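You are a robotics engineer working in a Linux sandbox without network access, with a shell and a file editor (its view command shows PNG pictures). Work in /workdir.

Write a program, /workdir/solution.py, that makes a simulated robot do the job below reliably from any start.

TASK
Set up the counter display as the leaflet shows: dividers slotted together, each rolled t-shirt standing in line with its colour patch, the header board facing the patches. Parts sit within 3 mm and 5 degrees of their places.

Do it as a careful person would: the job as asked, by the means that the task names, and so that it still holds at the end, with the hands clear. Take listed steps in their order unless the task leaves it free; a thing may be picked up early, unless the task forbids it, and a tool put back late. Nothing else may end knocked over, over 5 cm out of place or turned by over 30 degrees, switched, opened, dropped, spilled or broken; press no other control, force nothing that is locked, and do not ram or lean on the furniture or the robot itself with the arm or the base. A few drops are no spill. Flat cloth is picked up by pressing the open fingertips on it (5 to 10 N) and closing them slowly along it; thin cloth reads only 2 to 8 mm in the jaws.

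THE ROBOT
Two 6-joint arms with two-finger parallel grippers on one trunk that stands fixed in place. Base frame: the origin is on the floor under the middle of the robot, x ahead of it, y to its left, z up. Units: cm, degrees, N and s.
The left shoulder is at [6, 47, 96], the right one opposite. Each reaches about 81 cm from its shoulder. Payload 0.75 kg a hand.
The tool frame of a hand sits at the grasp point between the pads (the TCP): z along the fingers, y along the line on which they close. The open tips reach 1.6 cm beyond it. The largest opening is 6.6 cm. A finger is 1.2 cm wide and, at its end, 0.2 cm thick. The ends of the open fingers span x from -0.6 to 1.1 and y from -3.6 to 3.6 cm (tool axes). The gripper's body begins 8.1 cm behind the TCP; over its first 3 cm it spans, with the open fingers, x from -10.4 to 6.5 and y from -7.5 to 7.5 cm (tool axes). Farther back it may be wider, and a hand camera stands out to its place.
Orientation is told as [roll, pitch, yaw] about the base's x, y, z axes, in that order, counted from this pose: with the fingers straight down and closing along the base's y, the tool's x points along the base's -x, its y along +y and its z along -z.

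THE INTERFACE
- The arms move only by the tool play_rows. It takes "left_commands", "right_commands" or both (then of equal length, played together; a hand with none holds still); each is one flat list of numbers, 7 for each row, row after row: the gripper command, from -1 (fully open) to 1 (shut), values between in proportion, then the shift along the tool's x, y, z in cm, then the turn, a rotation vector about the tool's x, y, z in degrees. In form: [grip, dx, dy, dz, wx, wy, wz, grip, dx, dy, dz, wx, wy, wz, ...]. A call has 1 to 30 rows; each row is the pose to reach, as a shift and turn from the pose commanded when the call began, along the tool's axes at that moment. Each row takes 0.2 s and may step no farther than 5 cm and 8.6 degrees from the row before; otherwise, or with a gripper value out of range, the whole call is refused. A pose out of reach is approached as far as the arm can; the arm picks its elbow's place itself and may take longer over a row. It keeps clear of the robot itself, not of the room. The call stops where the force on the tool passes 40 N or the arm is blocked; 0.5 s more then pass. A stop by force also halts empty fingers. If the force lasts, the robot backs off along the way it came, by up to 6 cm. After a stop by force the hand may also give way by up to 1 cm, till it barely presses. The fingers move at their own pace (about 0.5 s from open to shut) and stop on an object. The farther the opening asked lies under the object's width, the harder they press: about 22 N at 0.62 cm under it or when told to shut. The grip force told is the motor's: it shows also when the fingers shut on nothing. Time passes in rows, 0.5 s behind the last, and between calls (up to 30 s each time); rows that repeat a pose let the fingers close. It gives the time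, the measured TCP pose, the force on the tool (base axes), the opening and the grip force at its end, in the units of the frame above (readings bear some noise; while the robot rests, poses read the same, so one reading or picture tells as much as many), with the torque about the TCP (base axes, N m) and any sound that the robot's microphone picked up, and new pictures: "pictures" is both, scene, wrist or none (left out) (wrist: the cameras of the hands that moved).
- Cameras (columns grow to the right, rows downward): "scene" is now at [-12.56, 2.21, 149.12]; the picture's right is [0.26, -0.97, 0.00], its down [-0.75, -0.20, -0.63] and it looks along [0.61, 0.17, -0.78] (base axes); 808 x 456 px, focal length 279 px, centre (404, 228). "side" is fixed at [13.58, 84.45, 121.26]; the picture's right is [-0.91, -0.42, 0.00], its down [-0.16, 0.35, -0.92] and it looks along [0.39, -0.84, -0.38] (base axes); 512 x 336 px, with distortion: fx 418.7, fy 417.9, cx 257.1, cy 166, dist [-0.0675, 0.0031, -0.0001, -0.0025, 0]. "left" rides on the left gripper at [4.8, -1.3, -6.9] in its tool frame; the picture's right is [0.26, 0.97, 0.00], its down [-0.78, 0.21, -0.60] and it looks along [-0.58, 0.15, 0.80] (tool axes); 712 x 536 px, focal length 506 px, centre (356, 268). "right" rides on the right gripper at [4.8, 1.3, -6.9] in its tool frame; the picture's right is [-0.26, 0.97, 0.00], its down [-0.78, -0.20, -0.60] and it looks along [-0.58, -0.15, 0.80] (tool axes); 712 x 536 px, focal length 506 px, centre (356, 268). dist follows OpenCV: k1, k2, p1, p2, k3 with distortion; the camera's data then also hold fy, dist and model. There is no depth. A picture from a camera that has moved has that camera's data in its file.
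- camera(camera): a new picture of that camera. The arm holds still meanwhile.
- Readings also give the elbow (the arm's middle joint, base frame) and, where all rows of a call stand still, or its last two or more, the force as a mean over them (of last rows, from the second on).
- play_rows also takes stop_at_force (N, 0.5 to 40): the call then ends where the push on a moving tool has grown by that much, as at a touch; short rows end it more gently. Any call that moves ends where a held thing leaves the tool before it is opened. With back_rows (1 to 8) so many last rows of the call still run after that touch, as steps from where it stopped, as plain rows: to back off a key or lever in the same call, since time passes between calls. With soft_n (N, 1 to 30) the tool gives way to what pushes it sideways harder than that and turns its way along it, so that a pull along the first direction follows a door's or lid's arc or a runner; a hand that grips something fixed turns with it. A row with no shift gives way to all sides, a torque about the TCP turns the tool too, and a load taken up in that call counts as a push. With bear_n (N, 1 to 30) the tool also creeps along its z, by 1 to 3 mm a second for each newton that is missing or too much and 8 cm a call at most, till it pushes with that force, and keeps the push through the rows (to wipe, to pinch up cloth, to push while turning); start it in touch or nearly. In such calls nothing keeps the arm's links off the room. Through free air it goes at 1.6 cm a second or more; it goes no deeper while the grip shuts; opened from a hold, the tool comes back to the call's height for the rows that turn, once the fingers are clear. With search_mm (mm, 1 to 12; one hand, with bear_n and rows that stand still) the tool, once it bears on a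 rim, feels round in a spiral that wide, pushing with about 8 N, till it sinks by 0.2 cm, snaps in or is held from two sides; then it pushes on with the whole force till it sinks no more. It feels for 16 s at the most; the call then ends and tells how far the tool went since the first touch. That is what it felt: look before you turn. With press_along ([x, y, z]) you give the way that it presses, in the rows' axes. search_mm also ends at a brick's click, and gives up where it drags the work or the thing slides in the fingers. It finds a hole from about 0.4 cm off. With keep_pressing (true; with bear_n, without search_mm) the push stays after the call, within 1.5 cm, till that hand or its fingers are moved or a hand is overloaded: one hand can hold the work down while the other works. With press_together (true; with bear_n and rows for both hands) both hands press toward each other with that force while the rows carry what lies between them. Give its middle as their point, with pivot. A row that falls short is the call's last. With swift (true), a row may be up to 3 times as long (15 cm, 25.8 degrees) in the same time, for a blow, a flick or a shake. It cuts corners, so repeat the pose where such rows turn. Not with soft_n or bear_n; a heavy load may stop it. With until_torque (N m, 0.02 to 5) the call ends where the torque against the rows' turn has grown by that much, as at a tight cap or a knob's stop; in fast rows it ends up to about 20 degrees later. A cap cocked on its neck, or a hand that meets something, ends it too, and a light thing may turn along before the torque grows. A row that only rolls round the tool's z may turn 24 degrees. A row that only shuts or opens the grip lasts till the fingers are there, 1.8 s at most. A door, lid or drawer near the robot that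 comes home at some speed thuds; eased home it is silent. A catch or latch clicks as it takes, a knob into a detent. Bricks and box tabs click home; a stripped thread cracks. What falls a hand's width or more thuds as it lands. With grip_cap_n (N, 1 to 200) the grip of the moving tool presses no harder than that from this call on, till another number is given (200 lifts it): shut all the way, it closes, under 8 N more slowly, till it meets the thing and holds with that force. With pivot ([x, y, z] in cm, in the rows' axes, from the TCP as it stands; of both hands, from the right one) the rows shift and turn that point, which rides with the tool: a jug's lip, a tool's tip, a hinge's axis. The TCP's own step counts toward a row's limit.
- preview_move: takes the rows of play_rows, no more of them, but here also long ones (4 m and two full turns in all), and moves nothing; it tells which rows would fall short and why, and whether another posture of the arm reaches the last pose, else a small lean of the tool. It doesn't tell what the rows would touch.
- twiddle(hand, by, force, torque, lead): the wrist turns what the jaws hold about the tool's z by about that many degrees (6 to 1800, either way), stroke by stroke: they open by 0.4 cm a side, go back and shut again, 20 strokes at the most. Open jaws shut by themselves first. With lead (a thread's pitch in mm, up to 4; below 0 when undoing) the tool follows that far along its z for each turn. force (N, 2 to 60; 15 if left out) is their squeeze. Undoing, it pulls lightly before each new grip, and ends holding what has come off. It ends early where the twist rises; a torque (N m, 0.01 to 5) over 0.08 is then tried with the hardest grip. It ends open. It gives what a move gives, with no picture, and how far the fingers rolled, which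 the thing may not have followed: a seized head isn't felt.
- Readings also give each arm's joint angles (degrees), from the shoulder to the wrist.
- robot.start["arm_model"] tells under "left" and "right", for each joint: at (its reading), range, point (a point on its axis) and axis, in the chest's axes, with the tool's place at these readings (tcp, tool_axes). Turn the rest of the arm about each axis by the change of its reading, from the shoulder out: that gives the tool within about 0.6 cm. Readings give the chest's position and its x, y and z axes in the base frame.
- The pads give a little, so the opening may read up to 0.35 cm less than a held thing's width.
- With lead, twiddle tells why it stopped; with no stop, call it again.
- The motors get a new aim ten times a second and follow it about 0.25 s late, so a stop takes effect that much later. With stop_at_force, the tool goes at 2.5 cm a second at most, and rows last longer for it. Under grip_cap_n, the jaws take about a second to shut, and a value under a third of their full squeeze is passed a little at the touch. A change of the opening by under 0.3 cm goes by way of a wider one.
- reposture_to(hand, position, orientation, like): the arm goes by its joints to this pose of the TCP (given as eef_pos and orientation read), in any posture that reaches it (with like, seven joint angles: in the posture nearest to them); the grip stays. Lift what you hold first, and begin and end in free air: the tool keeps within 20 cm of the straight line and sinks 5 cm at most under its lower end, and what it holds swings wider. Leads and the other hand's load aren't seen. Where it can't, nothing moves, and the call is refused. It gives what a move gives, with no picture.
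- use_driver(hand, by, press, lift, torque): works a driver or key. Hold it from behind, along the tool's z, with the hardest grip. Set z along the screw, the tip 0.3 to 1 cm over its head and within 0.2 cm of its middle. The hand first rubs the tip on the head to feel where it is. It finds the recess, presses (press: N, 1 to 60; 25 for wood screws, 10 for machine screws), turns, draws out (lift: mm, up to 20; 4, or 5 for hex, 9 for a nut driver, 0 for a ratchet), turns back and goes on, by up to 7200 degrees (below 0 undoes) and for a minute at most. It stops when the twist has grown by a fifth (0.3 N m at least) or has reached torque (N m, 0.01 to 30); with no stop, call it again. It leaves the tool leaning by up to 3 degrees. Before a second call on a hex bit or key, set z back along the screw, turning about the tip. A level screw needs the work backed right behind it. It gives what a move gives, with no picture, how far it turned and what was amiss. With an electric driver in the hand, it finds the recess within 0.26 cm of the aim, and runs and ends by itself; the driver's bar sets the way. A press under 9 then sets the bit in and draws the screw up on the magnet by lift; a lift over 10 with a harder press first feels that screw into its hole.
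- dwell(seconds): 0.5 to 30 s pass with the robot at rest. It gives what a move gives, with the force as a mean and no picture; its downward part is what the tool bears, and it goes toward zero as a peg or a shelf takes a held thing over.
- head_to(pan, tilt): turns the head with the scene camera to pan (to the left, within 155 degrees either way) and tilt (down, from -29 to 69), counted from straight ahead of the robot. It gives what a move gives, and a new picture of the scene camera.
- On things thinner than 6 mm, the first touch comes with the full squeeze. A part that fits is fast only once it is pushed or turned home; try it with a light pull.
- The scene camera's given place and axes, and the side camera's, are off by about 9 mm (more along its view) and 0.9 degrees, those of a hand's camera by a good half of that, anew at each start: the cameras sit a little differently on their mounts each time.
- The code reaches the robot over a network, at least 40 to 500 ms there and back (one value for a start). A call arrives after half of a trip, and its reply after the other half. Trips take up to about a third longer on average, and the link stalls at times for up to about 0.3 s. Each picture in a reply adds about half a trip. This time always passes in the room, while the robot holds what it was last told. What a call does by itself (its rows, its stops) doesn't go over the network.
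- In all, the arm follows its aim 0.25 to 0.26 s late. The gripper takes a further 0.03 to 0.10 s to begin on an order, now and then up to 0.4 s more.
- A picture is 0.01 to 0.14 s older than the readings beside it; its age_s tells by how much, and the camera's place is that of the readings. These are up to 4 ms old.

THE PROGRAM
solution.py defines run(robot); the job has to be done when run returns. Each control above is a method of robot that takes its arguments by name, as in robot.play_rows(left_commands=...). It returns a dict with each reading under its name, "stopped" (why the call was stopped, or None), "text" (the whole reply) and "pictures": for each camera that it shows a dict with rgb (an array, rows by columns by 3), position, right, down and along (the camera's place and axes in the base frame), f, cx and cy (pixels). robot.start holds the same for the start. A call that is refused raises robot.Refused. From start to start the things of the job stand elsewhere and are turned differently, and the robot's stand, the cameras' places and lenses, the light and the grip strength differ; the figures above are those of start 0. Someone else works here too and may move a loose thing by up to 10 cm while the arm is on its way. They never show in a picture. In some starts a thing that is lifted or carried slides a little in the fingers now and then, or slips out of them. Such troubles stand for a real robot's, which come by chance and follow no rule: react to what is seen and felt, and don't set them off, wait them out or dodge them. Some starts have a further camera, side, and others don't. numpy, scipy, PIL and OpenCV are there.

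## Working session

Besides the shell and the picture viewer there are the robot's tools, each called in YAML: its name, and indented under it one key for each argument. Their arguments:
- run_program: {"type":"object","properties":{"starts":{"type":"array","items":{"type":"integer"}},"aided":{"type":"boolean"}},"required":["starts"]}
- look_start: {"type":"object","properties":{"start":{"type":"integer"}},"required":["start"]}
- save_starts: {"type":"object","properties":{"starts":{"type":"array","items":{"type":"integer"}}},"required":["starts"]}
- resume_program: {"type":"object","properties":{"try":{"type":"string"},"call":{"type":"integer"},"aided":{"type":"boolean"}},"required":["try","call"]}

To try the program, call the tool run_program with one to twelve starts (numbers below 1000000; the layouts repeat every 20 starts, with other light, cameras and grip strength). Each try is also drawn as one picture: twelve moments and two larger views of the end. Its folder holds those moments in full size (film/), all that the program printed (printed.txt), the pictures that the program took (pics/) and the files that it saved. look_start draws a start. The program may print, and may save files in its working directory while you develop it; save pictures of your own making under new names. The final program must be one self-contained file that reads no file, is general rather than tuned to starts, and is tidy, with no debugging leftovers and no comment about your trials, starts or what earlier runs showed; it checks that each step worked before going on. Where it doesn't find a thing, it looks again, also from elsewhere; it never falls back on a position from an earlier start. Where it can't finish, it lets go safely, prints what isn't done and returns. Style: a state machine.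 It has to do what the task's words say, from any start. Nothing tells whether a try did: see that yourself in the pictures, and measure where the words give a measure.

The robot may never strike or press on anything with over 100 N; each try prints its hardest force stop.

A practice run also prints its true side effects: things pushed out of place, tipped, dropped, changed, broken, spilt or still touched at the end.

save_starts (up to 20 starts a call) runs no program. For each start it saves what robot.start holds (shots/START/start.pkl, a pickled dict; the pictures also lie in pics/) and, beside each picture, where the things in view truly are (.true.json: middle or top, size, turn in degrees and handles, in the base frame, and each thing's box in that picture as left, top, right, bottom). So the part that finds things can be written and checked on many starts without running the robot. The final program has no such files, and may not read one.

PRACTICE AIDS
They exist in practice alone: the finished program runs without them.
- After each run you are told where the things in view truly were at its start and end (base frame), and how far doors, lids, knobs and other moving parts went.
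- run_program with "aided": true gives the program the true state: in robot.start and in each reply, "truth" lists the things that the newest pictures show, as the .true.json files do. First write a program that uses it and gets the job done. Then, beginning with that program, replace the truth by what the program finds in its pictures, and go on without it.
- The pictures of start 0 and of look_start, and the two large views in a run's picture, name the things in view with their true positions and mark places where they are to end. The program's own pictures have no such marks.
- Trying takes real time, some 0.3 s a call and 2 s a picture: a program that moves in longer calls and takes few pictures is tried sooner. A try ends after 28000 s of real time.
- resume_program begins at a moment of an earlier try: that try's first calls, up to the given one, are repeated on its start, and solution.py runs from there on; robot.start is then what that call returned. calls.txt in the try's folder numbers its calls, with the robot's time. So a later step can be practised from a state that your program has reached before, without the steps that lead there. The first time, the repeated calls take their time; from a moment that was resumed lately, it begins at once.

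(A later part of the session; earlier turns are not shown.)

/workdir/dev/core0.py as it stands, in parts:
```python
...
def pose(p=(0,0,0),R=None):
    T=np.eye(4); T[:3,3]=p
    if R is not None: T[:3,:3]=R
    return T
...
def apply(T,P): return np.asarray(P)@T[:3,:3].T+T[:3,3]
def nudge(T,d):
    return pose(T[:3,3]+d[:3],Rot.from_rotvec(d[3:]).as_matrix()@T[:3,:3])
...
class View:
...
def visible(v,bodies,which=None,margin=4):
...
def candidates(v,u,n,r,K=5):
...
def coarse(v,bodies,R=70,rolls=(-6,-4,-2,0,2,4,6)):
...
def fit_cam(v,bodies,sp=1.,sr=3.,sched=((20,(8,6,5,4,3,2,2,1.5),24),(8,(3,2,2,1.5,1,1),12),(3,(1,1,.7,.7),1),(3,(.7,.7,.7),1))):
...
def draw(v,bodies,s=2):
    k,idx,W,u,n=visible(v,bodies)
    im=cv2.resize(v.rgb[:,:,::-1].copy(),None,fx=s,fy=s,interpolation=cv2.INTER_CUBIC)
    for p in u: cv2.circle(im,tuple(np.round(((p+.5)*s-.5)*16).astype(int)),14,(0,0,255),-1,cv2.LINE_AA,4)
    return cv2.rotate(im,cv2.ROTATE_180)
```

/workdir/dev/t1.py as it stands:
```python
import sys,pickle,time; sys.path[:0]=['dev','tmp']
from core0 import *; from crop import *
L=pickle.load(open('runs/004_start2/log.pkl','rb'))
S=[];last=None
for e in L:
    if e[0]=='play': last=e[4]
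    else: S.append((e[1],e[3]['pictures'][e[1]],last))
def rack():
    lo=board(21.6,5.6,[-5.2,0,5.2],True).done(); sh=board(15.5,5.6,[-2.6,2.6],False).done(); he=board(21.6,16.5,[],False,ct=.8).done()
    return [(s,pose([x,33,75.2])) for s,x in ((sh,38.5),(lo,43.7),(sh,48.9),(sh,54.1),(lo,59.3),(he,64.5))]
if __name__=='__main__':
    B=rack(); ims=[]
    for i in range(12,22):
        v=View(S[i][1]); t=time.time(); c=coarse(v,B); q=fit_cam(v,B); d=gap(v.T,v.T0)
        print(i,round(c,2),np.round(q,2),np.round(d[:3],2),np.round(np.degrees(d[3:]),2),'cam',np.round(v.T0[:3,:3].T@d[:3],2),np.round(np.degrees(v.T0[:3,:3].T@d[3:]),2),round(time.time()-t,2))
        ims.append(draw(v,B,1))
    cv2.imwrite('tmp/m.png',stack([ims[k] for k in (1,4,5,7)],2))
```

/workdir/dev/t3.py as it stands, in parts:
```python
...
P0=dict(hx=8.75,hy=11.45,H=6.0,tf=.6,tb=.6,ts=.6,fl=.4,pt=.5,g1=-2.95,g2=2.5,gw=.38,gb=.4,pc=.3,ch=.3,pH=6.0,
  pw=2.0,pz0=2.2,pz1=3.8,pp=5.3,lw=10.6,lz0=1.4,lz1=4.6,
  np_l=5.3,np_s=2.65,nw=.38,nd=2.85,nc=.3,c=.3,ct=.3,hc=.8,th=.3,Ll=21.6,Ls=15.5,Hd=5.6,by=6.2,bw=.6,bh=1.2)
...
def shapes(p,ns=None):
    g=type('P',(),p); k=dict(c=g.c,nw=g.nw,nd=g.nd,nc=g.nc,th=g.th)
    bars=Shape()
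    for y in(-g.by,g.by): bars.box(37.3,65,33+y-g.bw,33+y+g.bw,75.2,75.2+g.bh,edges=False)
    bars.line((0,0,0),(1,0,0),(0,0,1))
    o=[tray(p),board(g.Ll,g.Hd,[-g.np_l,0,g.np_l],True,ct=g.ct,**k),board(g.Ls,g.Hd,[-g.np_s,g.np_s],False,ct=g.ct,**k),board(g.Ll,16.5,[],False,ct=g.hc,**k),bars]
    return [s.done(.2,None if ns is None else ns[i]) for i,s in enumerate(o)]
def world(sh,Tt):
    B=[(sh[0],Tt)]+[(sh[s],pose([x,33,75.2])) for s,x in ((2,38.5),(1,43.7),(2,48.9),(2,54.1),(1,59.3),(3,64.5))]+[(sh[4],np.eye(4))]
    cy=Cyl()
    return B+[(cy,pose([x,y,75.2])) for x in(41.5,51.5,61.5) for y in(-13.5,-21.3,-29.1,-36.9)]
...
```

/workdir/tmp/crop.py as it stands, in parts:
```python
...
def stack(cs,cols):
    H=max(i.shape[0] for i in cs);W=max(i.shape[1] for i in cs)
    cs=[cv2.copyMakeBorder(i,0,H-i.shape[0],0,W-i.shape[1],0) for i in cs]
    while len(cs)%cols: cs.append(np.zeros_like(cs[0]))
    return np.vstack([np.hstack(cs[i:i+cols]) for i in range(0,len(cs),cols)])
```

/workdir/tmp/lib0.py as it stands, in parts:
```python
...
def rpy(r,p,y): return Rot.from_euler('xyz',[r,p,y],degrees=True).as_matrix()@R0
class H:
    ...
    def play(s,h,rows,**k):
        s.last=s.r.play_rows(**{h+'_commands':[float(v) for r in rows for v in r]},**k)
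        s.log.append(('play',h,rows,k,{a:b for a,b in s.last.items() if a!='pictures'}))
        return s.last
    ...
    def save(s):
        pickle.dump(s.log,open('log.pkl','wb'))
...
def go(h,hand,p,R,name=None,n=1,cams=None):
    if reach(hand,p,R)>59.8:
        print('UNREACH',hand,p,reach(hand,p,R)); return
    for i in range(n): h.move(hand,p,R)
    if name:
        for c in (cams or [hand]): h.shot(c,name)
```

View /workdir/tmp/m.png

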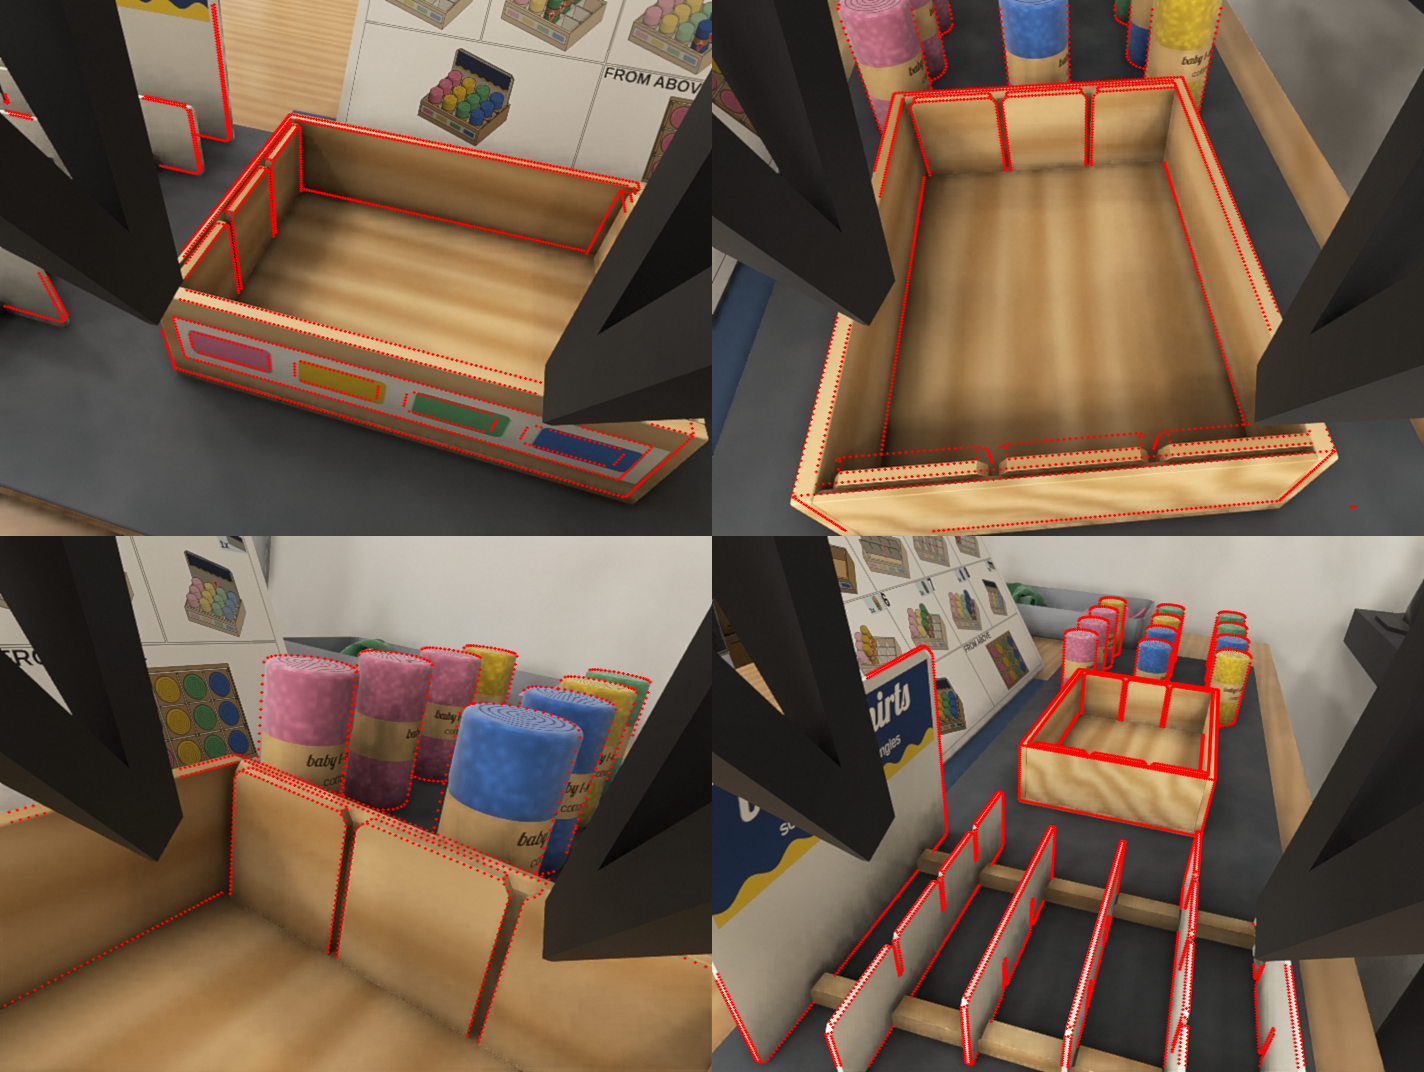

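```bash
cd /workdir; cat > dev/t4.py <<'E'
import sys,pickle,time; sys.path[:0]=['dev','tmp']
from t3 import *
V=pickle.load(open('tmp/V.pkl','rb'))
p=dict(P0); p.update(hx=8.8,hy=11.65,H=6.2,pH=6.2,tf=.8,tb=.8,ts=.8,fl=.6,ch=.4,pt=.45,g1=-2.85,g2=2.45,pw=2.0,pz0=2.2,pz1=4.,lz0=1.5,lz1=4.8,tx=51.5,ty=3.35,yaw=0.)
if len(sys.argv)>1: p=pickle.load(open('tmp/p.pkl','rb'))
keys=[k for k in p if k not in('by','bw','bh')]
def W(p,ns=None):
    sh=shapes(p,ns); return sh,world(sh,pose([p['tx'],p['ty'],75.2],rz(p['yaw'])))
for it,(r,s) in enumerate([(12,5),(12,5),(12,4),(10,4),(10,3),(8,3),(8,2.5),(8,2),(6,2),(6,1.5),(5,1.5),(4,1.2),(4,1),(3,1),(3,.8),(3,.8),(3,.7),(3,.7)][int(sys.argv[1]) if len(sys.argv)>1 else 0:]):
    sh,B=W(p); ns=[x.n for x in sh]; dP=[]
    for k in keys:
        q=dict(p); q[k]+=1e-3; B2=W(q,ns)[1]
        dP.append([(apply(B2[j][1],B2[j][0].P)-apply(B[j][1],B[j][0].P))/1e-3 for j in range(7)])
    dP=[np.stack([d[j] for d in dP],2) for j in range(7)]
    n=len(keys); A=np.eye(n)/.3**2; b=np.zeros(n); loc=[]; tot=[]; tags={}
    for i,v in V.items():
        k,idx,Wp,u,nn=visible(v,B); D,Wt=candidates(v,u,nn,r); g=jac(v,Wp,nn)
        Jc=-np.c_[g,np.cross(Wp-v.T[:3,3],g)]; Jp=np.zeros((len(k),n))
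        for j in range(7): m=k==j; Jp[m]=np.einsum('ni,nik->nk',g[m],dP[j][idx[m]])
        pr=Wt*np.exp(-.5*(D/s)**2); L=pr.sum(1)+.15; w=pr.sum(1)/L/s**2; rr=(pr*D).sum(1)/L/s**2
        Hc=Jc.T@(w[:,None]*Jc)+np.eye(6); Hp=Jc.T@(w[:,None]*Jp); Hi=np.linalg.inv(Hc); bc=Jc.T@rr
        A+=Jp.T@(w[:,None]*Jp)-Hp.T@Hi@Hp; b+=Jp.T@rr-Hp.T@Hi@bc; loc.append((v,Hi,Hp,bc)); tot.append((w*s*s>.5).mean())
        for j,ww in zip(idx[k==0],(w*s*s)[k==0]): tags.setdefault(sh[0].edges[sh[0].I[j]][4],[]).append(ww>.5)
    x=np.linalg.solve(A,b)*1.3
    for k,d in zip(keys,x): p[k]+=d
    for v,Hi,Hp,bc in loc: v.T=nudge(v.T,Hi@(bc*1.3-Hp@x))
    print(it,np.mean(tot).round(3),end='; ')
print({k:round(float(v),3) for k,v in p.items()}); print({k:round(np.mean(v),2) for k,v in tags.items()}); print(np.round(tot,2))
pickle.dump(p,open('tmp/p.pkl','wb')); pickle.dump(V,open('tmp/V.pkl','wb'))
sh,B=W(p)
cv2.imwrite('tmp/m.png',stack([draw(V[3],B,2)[200:1040,300:1424][::1,::1],draw(V[8],B,2)[650:1072,100:1300],draw(V[7],B,2)[300:750,300:1300]],1))
E
time python3 dev/t4.py
```

```text
0 0.988; 1 0.994; 2 0.996; 3 0.998; 4 0.98; 5 0.997; 6 0.992; 7 0.985; 8 0.987; 9 0.971; 10 0.969; 11 0.943; 12 0.907; 13 0.91; 14 0.869; 15 0.854; 16 0.835; 17 0.837; {'hx': 8.738, 'hy': 11.311, 'H': 6.099, 'tf': 0.687, 'tb': 0.69, 'ts': 0.274, 'fl': 0.525, 'pt': 0.526, 'g1': -2.873, 'g2': 2.467, 'gw': 0.364, 'gb': 0.397, 'pc': 0.348, 'ch': 0.023, 'pH': 6.266, 'pw': 1.995, 'pz0': 1.741, 'pz1': 4.778, 'pp': 5.311, 'lw': 10.622, 'lz0': 1.742, 'lz1': 4.778, 'np_l': 5.439, 'np_s': 2.784, 'nw': 0.032, 'nd': 2.758, 'nc': 0.476, 'c': 0.44, 'ct': 0.355, 'hc': 1.159, 'th': 0.003, 'Ll': 21.61, 'Ls': 15.578, 'Hd': 5.642, 'by': 6.2, 'bw': 0.6, 'bh': 1.2, 'tx': 51.543, 'ty': 3.985, 'yaw': -0.009}
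{'top': np.float64(0.93), 'foot': np.float64(0.91), 'rim': np.float64(0.95), 'floor': np.float64(0.62), 'bevel': np.float64(0.78), 'corner': np.float64(0.77), 'padtop': np.float64(0.62), 'padback': np.float64(0.88), 'groove': np.float64(0.93), 'mouth': np.float64(0.58), 'patch': np.float64(0.84), 'label': np.float64(0.98)}
[0.86 0.87 0.83 0.78 0.88 0.9  0.78 0.71 0.89 0.82 0.79 0.92 0.94 0.9
 0.68 0.55 0.88 0.87 0.88 0.68 0.87 0.75 0.86 0.97 0.93 0.89 0.85 0.89]
real	0m50.506s
user	1m16.672s
sys	0m0.626s
```

View /workdir/tmp/m.png

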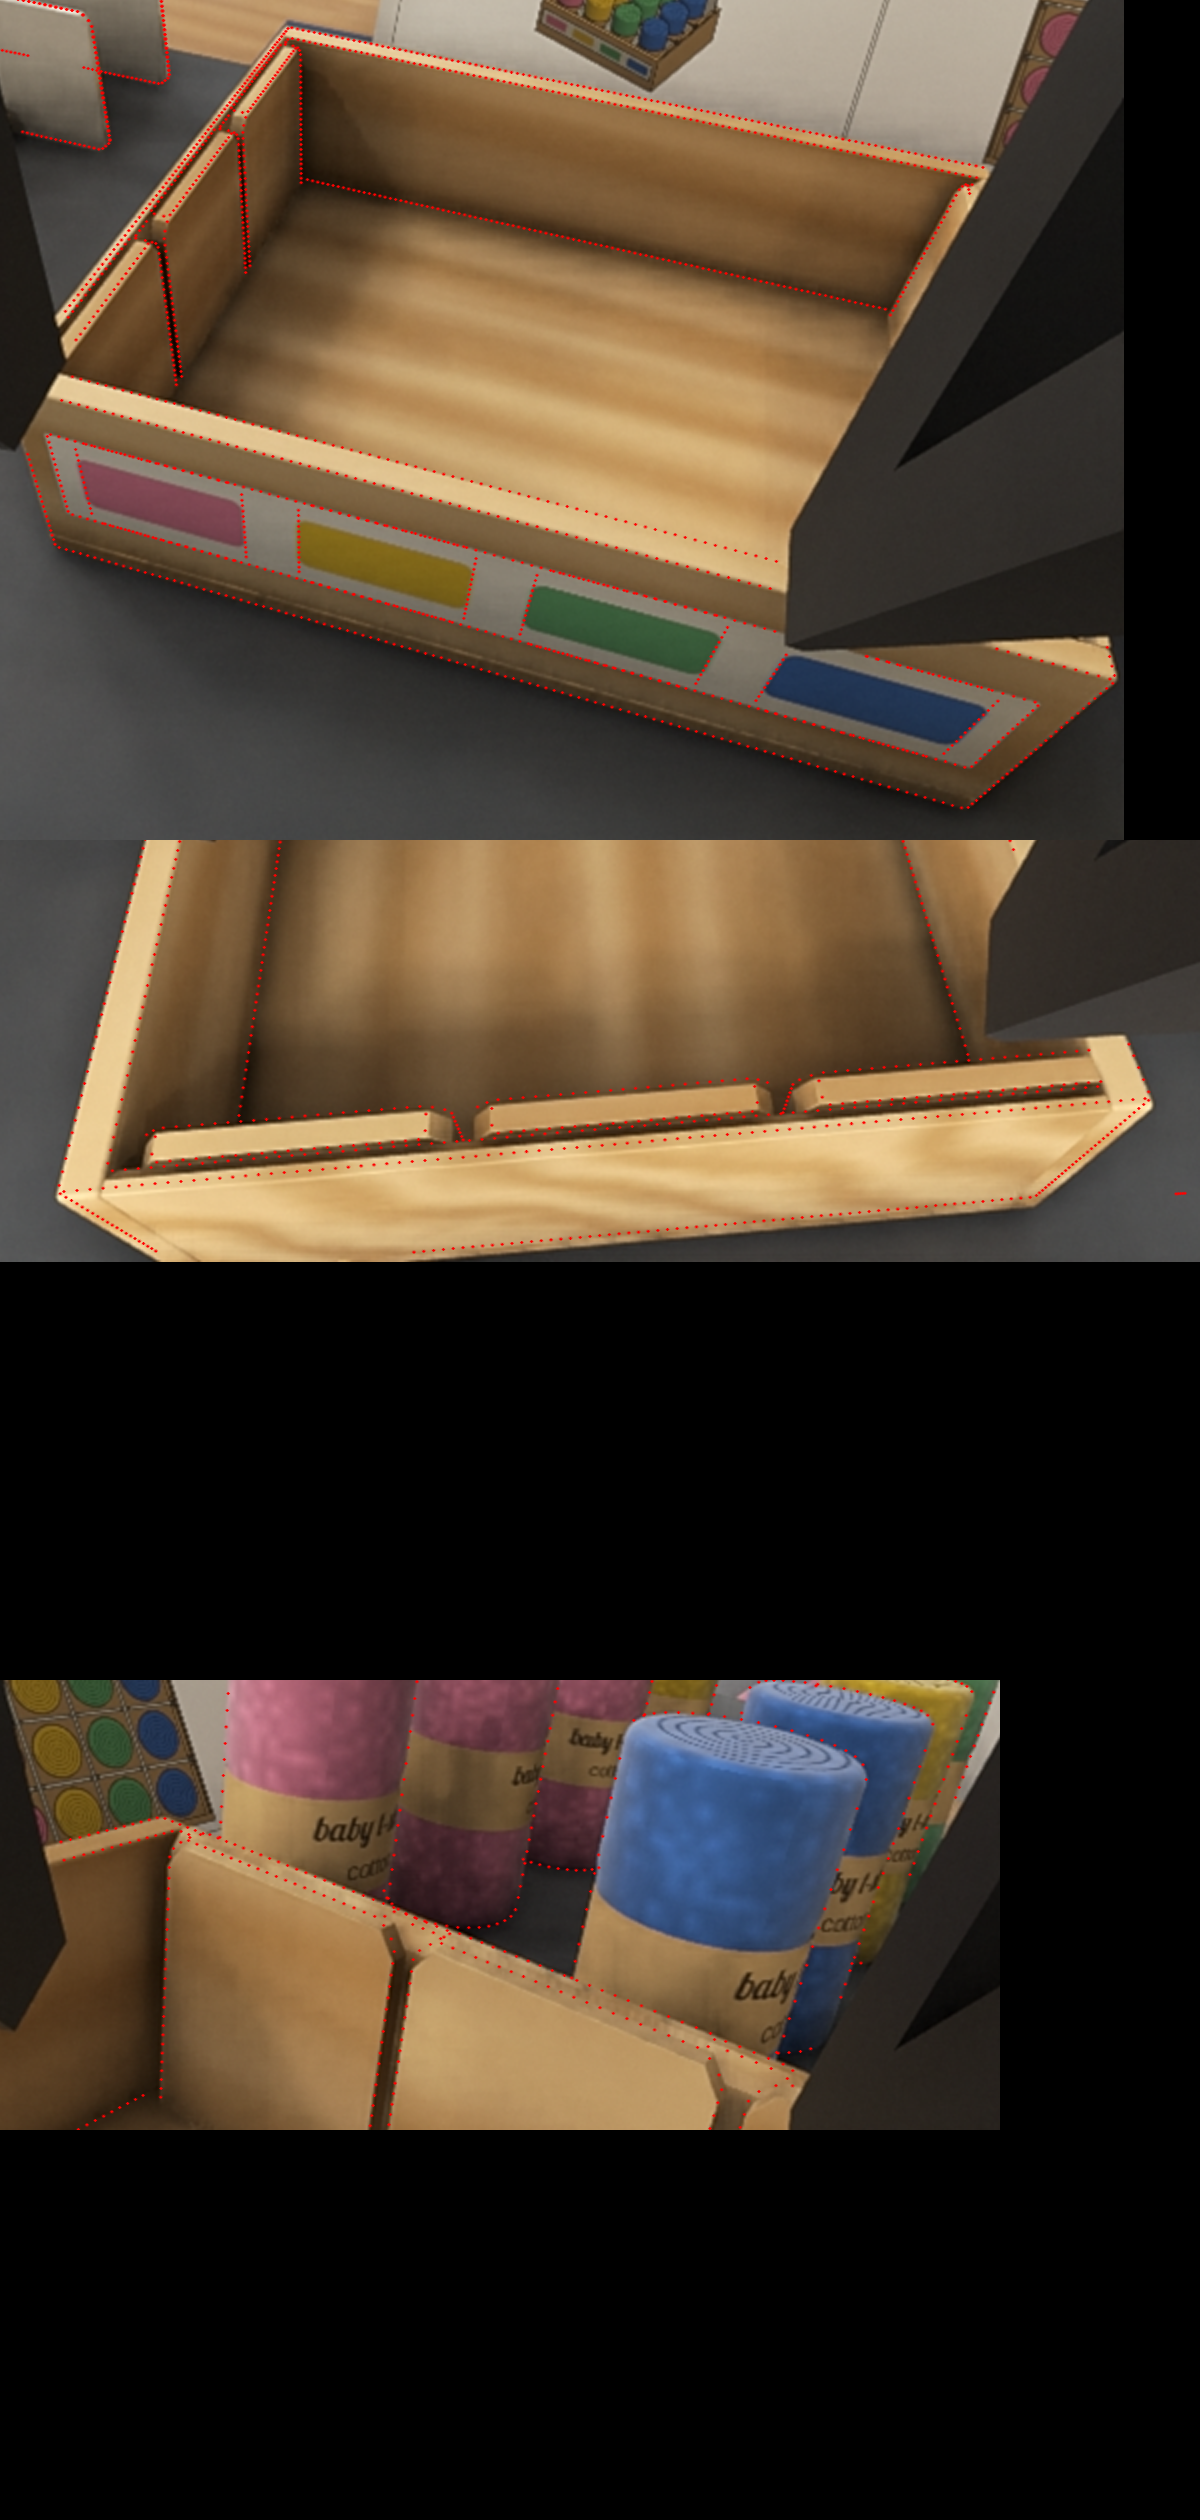

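```bash
cd /workdir; python3 - <<'E'
import pickle,sys
sys.path[:0]=['dev','tmp']
from t3 import *
p=pickle.load(open('tmp/p.pkl','rb'))
p.update({k:P0[k] for k in 'np_l np_s nw nd nc c ct hc th Ll Ls Hd'.split()})
p.update(hx=8.72,hy=11.53,H=6.1,pH=6.1,tf=.7,tb=.7,ts=.7,ch=.35,pt=.4,fl=.5,g1=-2.87,g2=2.45,pz0=2.3,pz1=4.2,pw=2.0,tx=51.5,ty=4.0,yaw=0,pc=.3)
pickle.dump(p,open('tmp/p.pkl','wb'))
V=pickle.load(open('tmp/V.pkl','rb'))
B=world(shapes(p),pose([51.5,4,75.2]))
for v in V.values(): print(np.round(fit_cam(v,B,sched=((8,(3,2,2,1.5,1,1),24),(3,(1,1,.7,.7),1),(3,(.7,.7,.7),1))),2)[:2],end=' ')
pickle.dump(V,open('tmp/V.pkl','wb'))
E
sed -i 's/^cv2.imwrite.*/cv2.imwrite("tmp\/m.png",np.vstack([draw(V[3],B,2)[560:1040,300:1400],draw(V[8],B,2)[800:1072,150:1250],draw(V[7],B,2)[420:750,300:1400]]))/' dev/t4.py
python3 dev/t4.py 11 >/dev/null; python3 dev/t4.py 14
```

```text
[0.84 0.49] [0.9  0.49] [0.89 0.5 ] [0.73 0.61] [0.84 0.6 ] [0.82 0.52] [0.76 0.56] [0.89 0.41] [0.82 0.6 ] [0.86 0.44] [0.93 0.33] [0.95 0.35] [0.95 0.34] [0.96 0.41] [0.98 0.39] [0.96 0.4 ] [0.93 0.49] [0.92 0.4 ] [0.91 0.46] [0.94 0.44] [0.82 0.52] [0.8 0.5] [0.76 0.46] [0.95 0.39] [0.95 0.37] [0.87 0.52] [0.88 0.51] [0.87 0.52] 0 0.943; 1 0.943; 2 0.934; 3 0.934; {'hx': 8.676, 'hy': 11.357, 'H': 6.155, 'tf': 0.676, 'tb': 0.683, 'ts': 0.476, 'fl': 0.606, 'pt': 0.433, 'g1': -2.845, 'g2': 2.465, 'gw': 0.368, 'gb': 0.369, 'pc': 0.301, 'ch': 0.224, 'pH': 6.144, 'pw': 2.002, 'pz0': 2.404, 'pz1': 4.176, 'pp': 5.314, 'lw': 10.633, 'lz0': 1.78, 'lz1': 4.815, 'np_l': 5.3, 'np_s': 2.646, 'nw': 0.381, 'nd': 2.87, 'nc': 0.321, 'c': 0.379, 'ct': 0.228, 'hc': 0.668, 'th': 0.318, 'Ll': 21.542, 'Ls': 15.498, 'Hd': 5.571, 'by': 6.2, 'bw': 0.6, 'bh': 1.2, 'tx': 51.488, 'ty': 3.993, 'yaw': 0.006}
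{'top': np.float64(0.98), 'foot': np.float64(0.97), 'rim': np.float64(0.97), 'floor': np.float64(0.63), 'bevel': np.float64(0.86), 'corner': np.float64(0.97), 'padtop': np.float64(0.92), 'padback': np.float64(0.93), 'groove': np.float64(0.98), 'mouth': np.float64(0.88), 'patch': np.float64(1.0), 'label': np.float64(1.0)}
[0.96 0.95 0.94 0.89 0.92 0.91 0.91 0.93 0.97 0.93 0.93 0.95 0.97 0.96
 0.98 0.96 0.95 0.92 0.91 0.95 0.94 0.85 0.91 0.97 0.96 0.9  0.92 0.93]
```

View /workdir/tmp/m.png

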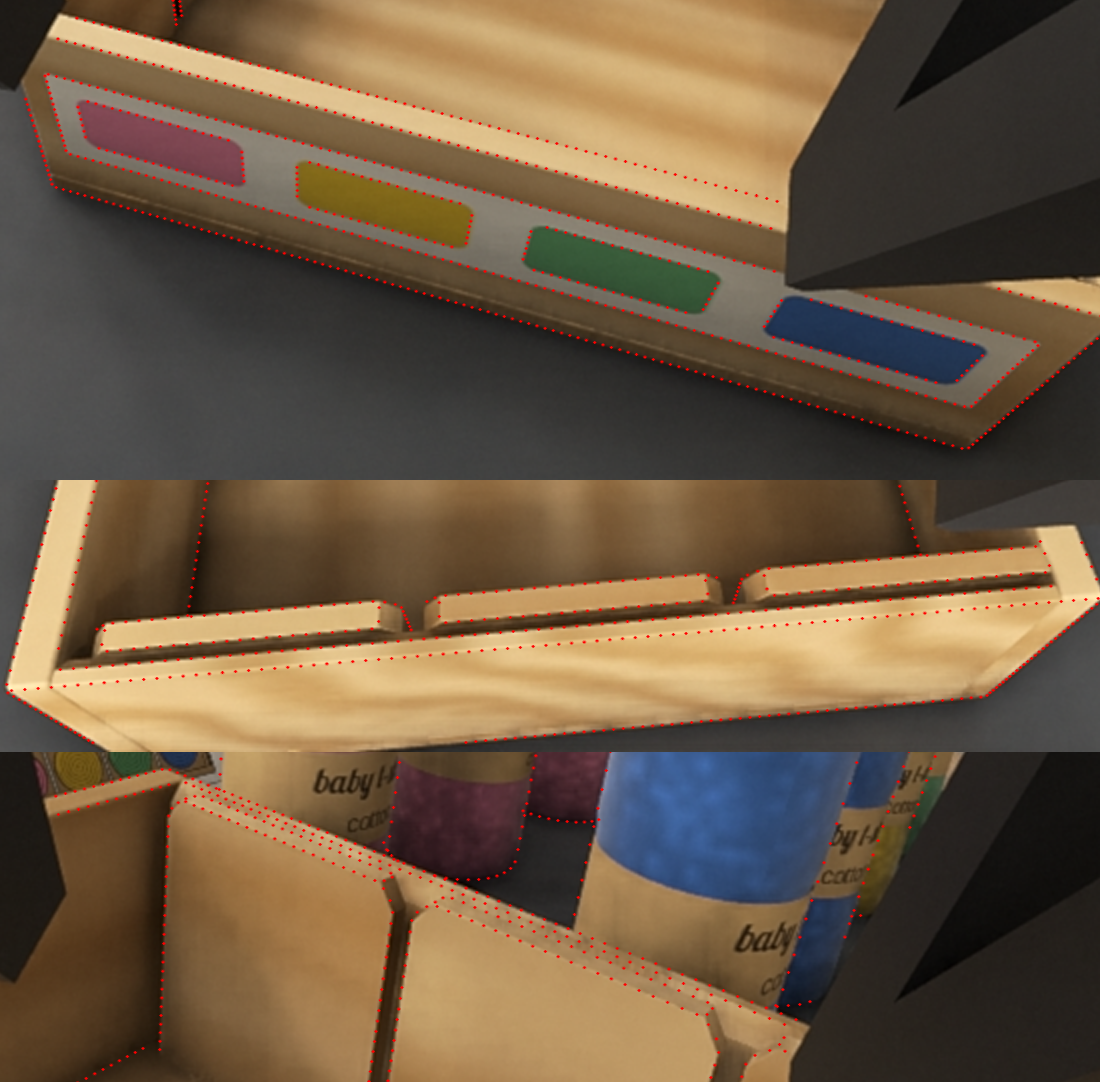

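```bash
cd /workdir; cat > dev/t5.py <<'E'
import sys,pickle,time; sys.path[:0]=['dev','tmp']
from t3 import *
np.set_printoptions(precision=2,suppress=True,linewidth=200)
V=pickle.load(open('tmp/V.pkl','rb'))
st=pickle.load(open('shots/2/start.pkl','rb'))
R0=np.diag([-1.,1,-1])
def fk(m,q):
    T=np.eye(4); ax=[];pt=[]
    for j in (0,1,3,4,5,6):
        a=T[:3,:3]@m['axis'][j]; p=apply(T,np.array(m['point'][j])+[0,0,96]); ax.append(a);pt.append(p)
        R=Rot.from_rotvec(a/np.linalg.norm(a)*np.radians(q[j]-m['at'][j])).as_matrix(); T=pose(p-R@p,R)@T
    return np.array(ax),np.array(pt),T@pose(np.array(m['tcp'])+[0,0,96],np.array(m['tool_axes']).T)
for h in ('left','right'):
    m=st['arm_model'][h]; rows=[];Y=[];I=[]
    for i,v in V.items():
        if S[i][0]!=h: continue
        r=S[i][2]; ax,pt,T=fk(m,r[h+'_joint angles'])
        Tr=pose(r[h+'_eef_pos'],Rot.from_euler('xyz',r[h+'_orientation'],degrees=True).as_matrix()@R0)
        c=v.T0[:3,3]; J=np.vstack([np.cross(ax,c-pt).T,ax.T]); d=gap(v.T,v.T0)
        E=v.T@inv(v.T0)@Tr; dt=gap(E,Tr)
        print(i,'q',np.array(r[h+'_joint angles'])[[0,1,3,4,5,6]],'dq',np.degrees(np.linalg.solve(J,d)),'fk',gap(T,Tr)[:3],'tcp err',dt[:3], 'cam in tool',(inv(Tr)@v.T0)[:3,3])
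E
python3 dev/t5.py
```

```text
2 q [48.2 35.  56.3 -0.2 89.4 27.9] dq [-0.24  1.   -0.08  0.99 -1.48  0.24] fk [ 0.01 -0.04  0.03] tcp err [ 0.27 -0.5  -0.87] cam in tool [ 4.73 -1.24 -7.09]
3 q [57.5 29.2 74.5 -9.1 70.5 60. ] dq [-0.65  1.03 -0.4   1.36 -1.27 -0.18] fk [ 0.01  0.01 -0.04] tcp err [ 0.37 -0.37 -0.73] cam in tool [ 4.74 -1.23 -6.95]
4 q [46.1 20.  89.7  0.2 64.9  1.5] dq [ 0.18  1.41 -0.65  0.55 -1.45  0.82] fk [ 0.    0.   -0.04] tcp err [ 0.29 -0.75 -0.74] cam in tool [ 4.78 -1.25 -6.92]
5 q [ 36.6  35.2  63.6   0.2  80.8 -53.7] dq [ 0.64  0.39  0.97  0.36 -2.51  1.24] fk [-0.02 -0.04  0.03] tcp err [-0.07 -0.82 -0.85] cam in tool [ 4.75 -1.18 -6.99]
6 q [ 40.4  53.1  39.6   6.   80.1 -40.5] dq [ 0.55  0.95 -0.49  0.24 -1.64  1.1 ] fk [0.06 0.01 0.06] tcp err [ 0.03 -0.88 -0.63] cam in tool [ 4.69 -1.2  -6.9 ]
7 q [ 42.8  50.7  55.6  17.3  48.8 -35.7] dq [ 0.5   1.53 -2.21 -0.44 -0.72  1.96] fk [ 0.03  0.06 -0.02] tcp err [ 0.36 -0.88 -0.21] cam in tool [ 4.72 -1.24 -6.94]
8 q [ 34.1  44.3  48.4   1.2  86.8 -75.7] dq [ 0.7  -0.86  3.19  0.36 -3.84  1.18] fk [-0.    0.03 -0.01] tcp err [-0.28 -0.77 -0.83] cam in tool [ 4.85 -1.26 -7.07]
9 q [ 41.3  33.9  55.9   7.4  83.5 130.2] dq [-0.54 -1.62  4.7   1.81 -4.26 -0.6 ] fk [0.03 0.02 0.03] tcp err [-0.18  0.04 -0.87] cam in tool [ 4.75 -1.33 -6.92]
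10 q [ 43.6  34.4  60.9   3.7  53.7 172.7] dq [-0.15 -1.03  3.93  1.67 -4.68 -0.24] fk [-0.01  0.01  0.03] tcp err [-0.16 -0.18 -0.76] cam in tool [ 4.83 -1.31 -6.9 ]
11 q [ 40.   42.2  63.8  15.5  52.4 142.9] dq [-0.66 -0.99  3.93  3.5  -4.9  -1.59] fk [-0.    0.03 -0.04] tcp err [ 0.06  0.01 -0.59] cam in tool [ 4.77 -1.25 -6.88]
12 q [ 29.5  17.9  76.3   0.   85.3 119.4] dq [-0.94 -1.19  3.43  1.75 -3.39 -0.52] fk [-0.   -0.02 -0.02] tcp err [-0.15  0.23 -0.85] cam in tool [ 4.76 -1.22 -6.95]
13 q [29.4 17.5 77.5  0.2 84.5 74.4] dq [-0.93 -0.1   1.75  1.49 -2.36 -0.49] fk [-0.02 -0.    0.02] tcp err [ 0.21  0.12 -0.83] cam in tool [ 4.76 -1.3  -6.97]
14 q [22.1  2.8 98.2  0.2 78.9 22. ] dq [-0.37  0.81  0.53  0.87 -1.91  0.12] fk [ 0.02 -0.    0.02] tcp err [ 0.43 -0.24 -0.79] cam in tool [ 4.78 -1.23 -6.95]
15 q [19.8 10.6 88.5  4.6 94.6 19.3] dq [-0.26  0.26  1.59  0.9  -2.6  -0.  ] fk [-0.02  0.01  0.03] tcp err [ 0.18 -0.22 -1.04] cam in tool [ 4.77 -1.28 -6.99]
16 q [ 33.4  -6.4 135.5 -12.5  39.6  42.6] dq [-0.67  1.71 -0.38  0.87 -1.88  0.19] fk [ 0.02  0.01 -0.01] tcp err [ 0.53 -0.29 -0.63] cam in tool [ 4.75 -1.24 -6.88]
17 q [  41.8    6.6  150.8 -103.6   23.5  141.6] dq [-1.21  1.42 -1.31  1.93 -1.68 -1.3 ] fk [-0.03  0.01 -0.01] tcp err [ 0.26 -0.01 -0.64] cam in tool [ 4.75 -1.23 -6.88]
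18 q [ 10.8   2.3 101.5   0.7  75.5 -33.8] dq [ 0.67  0.57  0.87  0.29 -2.5   1.37] fk [ 0.    0.01 -0.02] tcp err [ 0.37 -0.6  -0.8 ] cam in tool [ 4.74 -1.22 -6.96]
19 q [ -1.2  13.5  87.6   0.3  79.2 -91.3] dq [ 0.6  -0.75  2.73  0.48 -3.67  1.17] fk [-0.02 -0.02  0.01] tcp err [ 0.04 -0.6  -0.84] cam in tool [ 4.81 -1.2  -6.96]
20 q [ -10.5   15.1   87.3   19.1   81.6 -104.2] dq [ 0.67 -1.17  2.84  0.81 -3.73  0.56] fk [ 0.01  0.02 -0.04] tcp err [ 0.06 -0.69 -0.55] cam in tool [ 4.77 -1.16 -6.69]
21 q [ 17.7  17.6  83.8 -18.4  85.2 -69.9] dq [ 0.4  -0.35  2.62  0.38 -3.32  1.61] fk [ 0.01 -0.04 -0.01] tcp err [-0.1  -0.44 -1.17] cam in tool [ 4.86 -1.19 -6.98]
34 q [53.  32.6 66.8 -1.5 76.9 22.9] dq [ 0.02  0.19  0.78 -0.71 -1.82  2.48] fk [ 0.03 -0.03  0.01] tcp err [ 0.35  0.09 -0.54] cam in tool [ 4.79  1.22 -6.91]
35 q [ 41.9  45.1  41.1   3.   89.1 -37.2] dq [ 0.01  0.75 -0.49  0.28 -0.73  2.38] fk [-0.02  0.01  0.04] tcp err [ 0.22  0.34 -0.45] cam in tool [ 4.77  1.23 -6.93]
37 q [42.  25.9 67.4  0.5 86.9 -3.6] dq [ 0.01  0.18  0.73 -0.19 -1.77  2.39] fk [ 0.02 -0.03  0.02] tcp err [ 0.29  0.19 -0.53] cam in tool [ 4.83  1.25 -6.99]
38 q [31.4 12.4 84.7  0.1 83.  31.6] dq [ 0.01 -0.15  1.12 -0.65 -1.95  2.43] fk [ 0.03 -0.05  0.03] tcp err [ 0.29 -0.08 -0.48] cam in tool [ 4.77  1.25 -6.93]
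39 q [33.5  6.4 86.4  5.6 94.9 34. ] dq [ 0.16 -0.29  1.35 -0.73 -2.07  2.45] fk [ 0.02 -0.04  0.01] tcp err [ 0.22 -0.03 -0.58] cam in tool [ 4.8   1.27 -6.94]
40 q [ 15.6  19.   78.9   0.1  82.7 -44.1] dq [ 0.04  0.3   0.31  0.45 -1.13  2.34] fk [ 0.04 -0.05  0.03] tcp err [ 0.22  0.25 -0.4 ] cam in tool [ 4.76  1.19 -6.9 ]
33 q [57.2 40.1 40.   0.2 99.4 11.8] dq [-0.03 -0.11  1.3  -0.4  -2.    2.29] fk [-0.01 -0.    0.  ] tcp err [ 0.33  0.2  -0.57] cam in tool [ 4.77  1.26 -6.95]
23 q [ 57.4  41.4  38.1  -0.2 100.7  57.1] dq [ 0.04 -0.54  2.04 -1.05 -2.13  2.25] fk [-0.    0.01  0.02] tcp err [ 0.37 -0.02 -0.54] cam in tool [ 4.74  1.28 -6.93]
```

```bash
cd /workdir; cat > dev/t6.py <<'E'
import sys,pickle,time; sys.path[:0]=['dev','tmp']
from t3 import *
np.set_printoptions(precision=2,suppress=True,linewidth=200)
p=pickle.load(open('tmp/p.pkl','rb')); sh=shapes(p)
for s in range(20):
    st=pickle.load(open(f'shots/{s}/start.pkl','rb'))
    v=View(st['pictures']['left']); B=world(sh,pose([51.5,4,75.2]))
    v.mask=cv2.dilate(cv2.erode((v.im.max(2)<45).astype(np.uint8),np.ones((9,9))),np.ones((15,15)))>0
    Br=B[1:8]; coarse(v,Br); q=fit_cam(v,Br); Tc=v.T.copy(); best=None
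    for yaw in(-8,-4,0,4,8):
        v.T=Tc.copy(); Bt=[(sh[0],pose([51.5,4,75.2],rz(yaw)))]; c=coarse(v,Bt,R=90,rolls=(-2,0,2)); q2=fit_cam(v,Bt,sp=2,sr=5)
        T=Tc@inv(v.T)@Bt[0][1]
        if best is None or q2[0]>best[0][0]: best=(q2,T)
    T=best[1]; d=gap(Tc,v.T0)
    print(s,np.round(q,2),np.round(best[0],2),'tray',T[:3,3],Rot.from_matrix(T[:3,:3]).as_euler('xyz',degrees=True),'camerr',d[:3],np.degrees(d[3:]))
E
python3 dev/t6.py
```

```text
0 [   0.93    0.47 1664.  ] [   0.9     0.37 1090.  ] tray [51.43  4.02 75.31] [-0.09 -0.04 -0.08] camerr [-0.15  0.63 -0.24] [ 0.17 -0.93 -0.11]
1 [   0.6     0.44 1166.  ] [   0.75    0.31 1633.  ] tray [51.51  4.01 75.17] [0.16 0.05 0.13] camerr [ 0.49  0.57 -0.6 ] [ 0.13 -0.17 -3.07]
2 [  0.88   0.41 880.  ] [   0.76    0.28 1589.  ] tray [51.52  4.02 75.13] [0.23 0.01 0.1 ] camerr [ 0.38 -0.41 -0.8 ] [-1.02  0.71  0.71]
3 [   0.81    0.47 1501.  ] [   0.72    0.42 1849.  ] tray [51.49  4.01 75.25] [-0.01 -0.02  0.07] camerr [ 0.12  0.09 -0.81] [-0.57  0.68 -4.29]
4 [   0.93    0.37 1278.  ] [   0.74    0.27 1743.  ] tray [51.55  4.   75.16] [ 0.06 -0.01  0.12] camerr [-0.02 -0.83 -0.04] [-0.93 -1.21 -1.83]
5 [   0.79    0.41 1261.  ] [   0.8     0.35 1889.  ] tray [51.51  4.02 75.23] [-0.01 -0.06  0.09] camerr [-0.08  0.28 -1.27] [-1.39  0.07 -1.86]
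6 [   0.89    0.37 1526.  ] [   0.91    0.28 1315.  ] tray [51.51  4.   75.19] [0.21 0.01 0.16] camerr [0.31 1.09 0.45] [ 5.67  0.01 -4.46]
7 [   0.91    0.42 1371.  ] [   0.94    0.26 1528.  ] tray [51.51  4.02 75.22] [ 0.1  -0.11  0.09] camerr [-0.43 -0.75  0.6 ] [-0.51 -2.02  3.36]
8 [   0.88    0.37 1065.  ] [   0.87    0.28 1291.  ] tray [51.53  4.02 75.14] [ 0.22 -0.01  0.16] camerr [ 0.31  0.43 -0.57] [-2.47  2.91 -1.22]
9 [   0.94    0.33 1360.  ] [   0.91    0.18 1053.  ] tray [51.43  3.99 75.29] [-0.09  0.09 -0.02] camerr [-0.7   0.19  0.52] [ 0.84 -1.83 -2.42]
10 [   0.92    0.34 1473.  ] [   0.72    0.32 1843.  ] tray [51.54  4.03 75.16] [ 0.15 -0.01  0.14] camerr [-0.4  -0.48  0.12] [-1.07 -2.17  1.05]
11 [   0.92    0.39 1625.  ] [   0.73    0.36 1848.  ] tray [51.53  4.02 75.15] [ 0.05 -0.08 -0.02] camerr [ 0.83  0.41 -0.01] [ 0.52 -1.18  0.72]
12 [   0.77    0.43 1300.  ] [   0.92    0.27 1104.  ] tray [51.45  4.01 75.25] [0.09 0.12 0.03] camerr [0.51 0.12 0.03] [-0.32 -1.11 -0.34]
13 [   0.93    0.39 1083.  ] [   0.86    0.28 1787.  ] tray [51.5   4.01 75.23] [ 0.1  -0.04  0.1 ] camerr [-0.65  0.36  0.22] [-1.45  1.52  2.89]
14 [   0.93    0.38 1744.  ] [  0.95   0.27 954.  ] tray [51.47  4.04 75.26] [0.12 0.   0.09] camerr [ 0.63 -0.4  -0.98] [ 0.09 -3.49 -0.37]
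15 [   0.92    0.37 1508.  ] [   0.78    0.28 1398.  ] tray [51.51  4.02 75.16] [0.16 0.03 0.1 ] camerr [ 1.18  0.12 -0.38] [ 2.46 -1.19  2.27]
16 [   0.68    0.49 2044.  ] [   0.72    0.37 1516.  ] tray [51.41  3.96 75.3 ] [-0.06  0.01 -0.07] camerr [-1.42 -0.42  2.12] [-2.   -0.87 -1.04]
17 [   0.85    0.4  1661.  ] [   0.82    0.29 1728.  ] tray [51.5   4.02 75.23] [ 0.13 -0.06  0.1 ] camerr [-0.55 -0.74 -0.4 ] [ 1.84 -3.4  -1.58]
18 [   0.78    0.43 1143.  ] [   0.77    0.3  1450.  ] tray [51.52  4.02 75.19] [ 0.14 -0.03  0.1 ] camerr [0.39 0.36 0.03] [-0.03  1.53 -0.51]
19 [   0.95    0.41 1813.  ] [   0.79    0.35 1568.  ] tray [51.52  4.02 75.19] [ 0.06 -0.1   0.06] camerr [-0.96 -1.23 -0.4 ] [-1.6  -2.12  1.49]
```

```bash
cd /workdir; cat tmp/lib0.py > solution.py; cat >> solution.py <<'E'
def run(robot):
    h=H(robot); L='left'
    go(h,'right',[30,-35,105],rpy(0,0,0))
    go(h,L,[48,12,97],rpy(0,-15,-90))
    print(robot.preview_move(left_commands=[-1,0,0,1,0,0,0,-1,-30,0,1,0,0,0]))
    r=robot.reposture_to(hand=L,position=[50,8,94],orientation=[0,-15,-90]); h.last=r; print(r['text'])
    h.log.append(('rep',L,[50,8,94],[0,-15,-90],{a:b for a,b in r.items() if a!='pictures'}))
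    def rel(d,w=(0,0,0),n=1): h.play(L,[[-1,*(np.array(d)*i/n),*(np.array(w)*i/n)] for i in range(1,n+1)])
    rel([0,0,0]); rel([0,0,0])
    for ax in range(3):
        e=np.eye(3)[ax]
        for s in [1]*6+[-1]*12+[1]*6: rel(e*.2*s)
    for ax in range(3):
        e=np.eye(3)[ax]
        for s in [1]*3+[-1]*6+[1]*3: rel([0,0,0],e*.7*s)
    for k in range(3):
        for d in ([0,0,-3],[0,0,3],[3,0,0],[-3,0,0],[0,3,0],[0,-3,0]): rel(d,n=[1,3,10][k])
    rel([0,0,0],[0,0,90],13); rel([0,0,-10],n=5); rel([0,0,10],n=5); rel([0,0,0],[0,0,-90],13)
    for i in range(6): rel([10,0,0],n=4); rel([0,0,0],[0,0,30],5); rel([-10*np.cos(np.pi/6),10*np.sin(np.pi/6),0],[0,0,-30],5)
    r=robot.dwell(seconds=5); print(r['text'])
    h.save()
E
```

```text
(no output)
```

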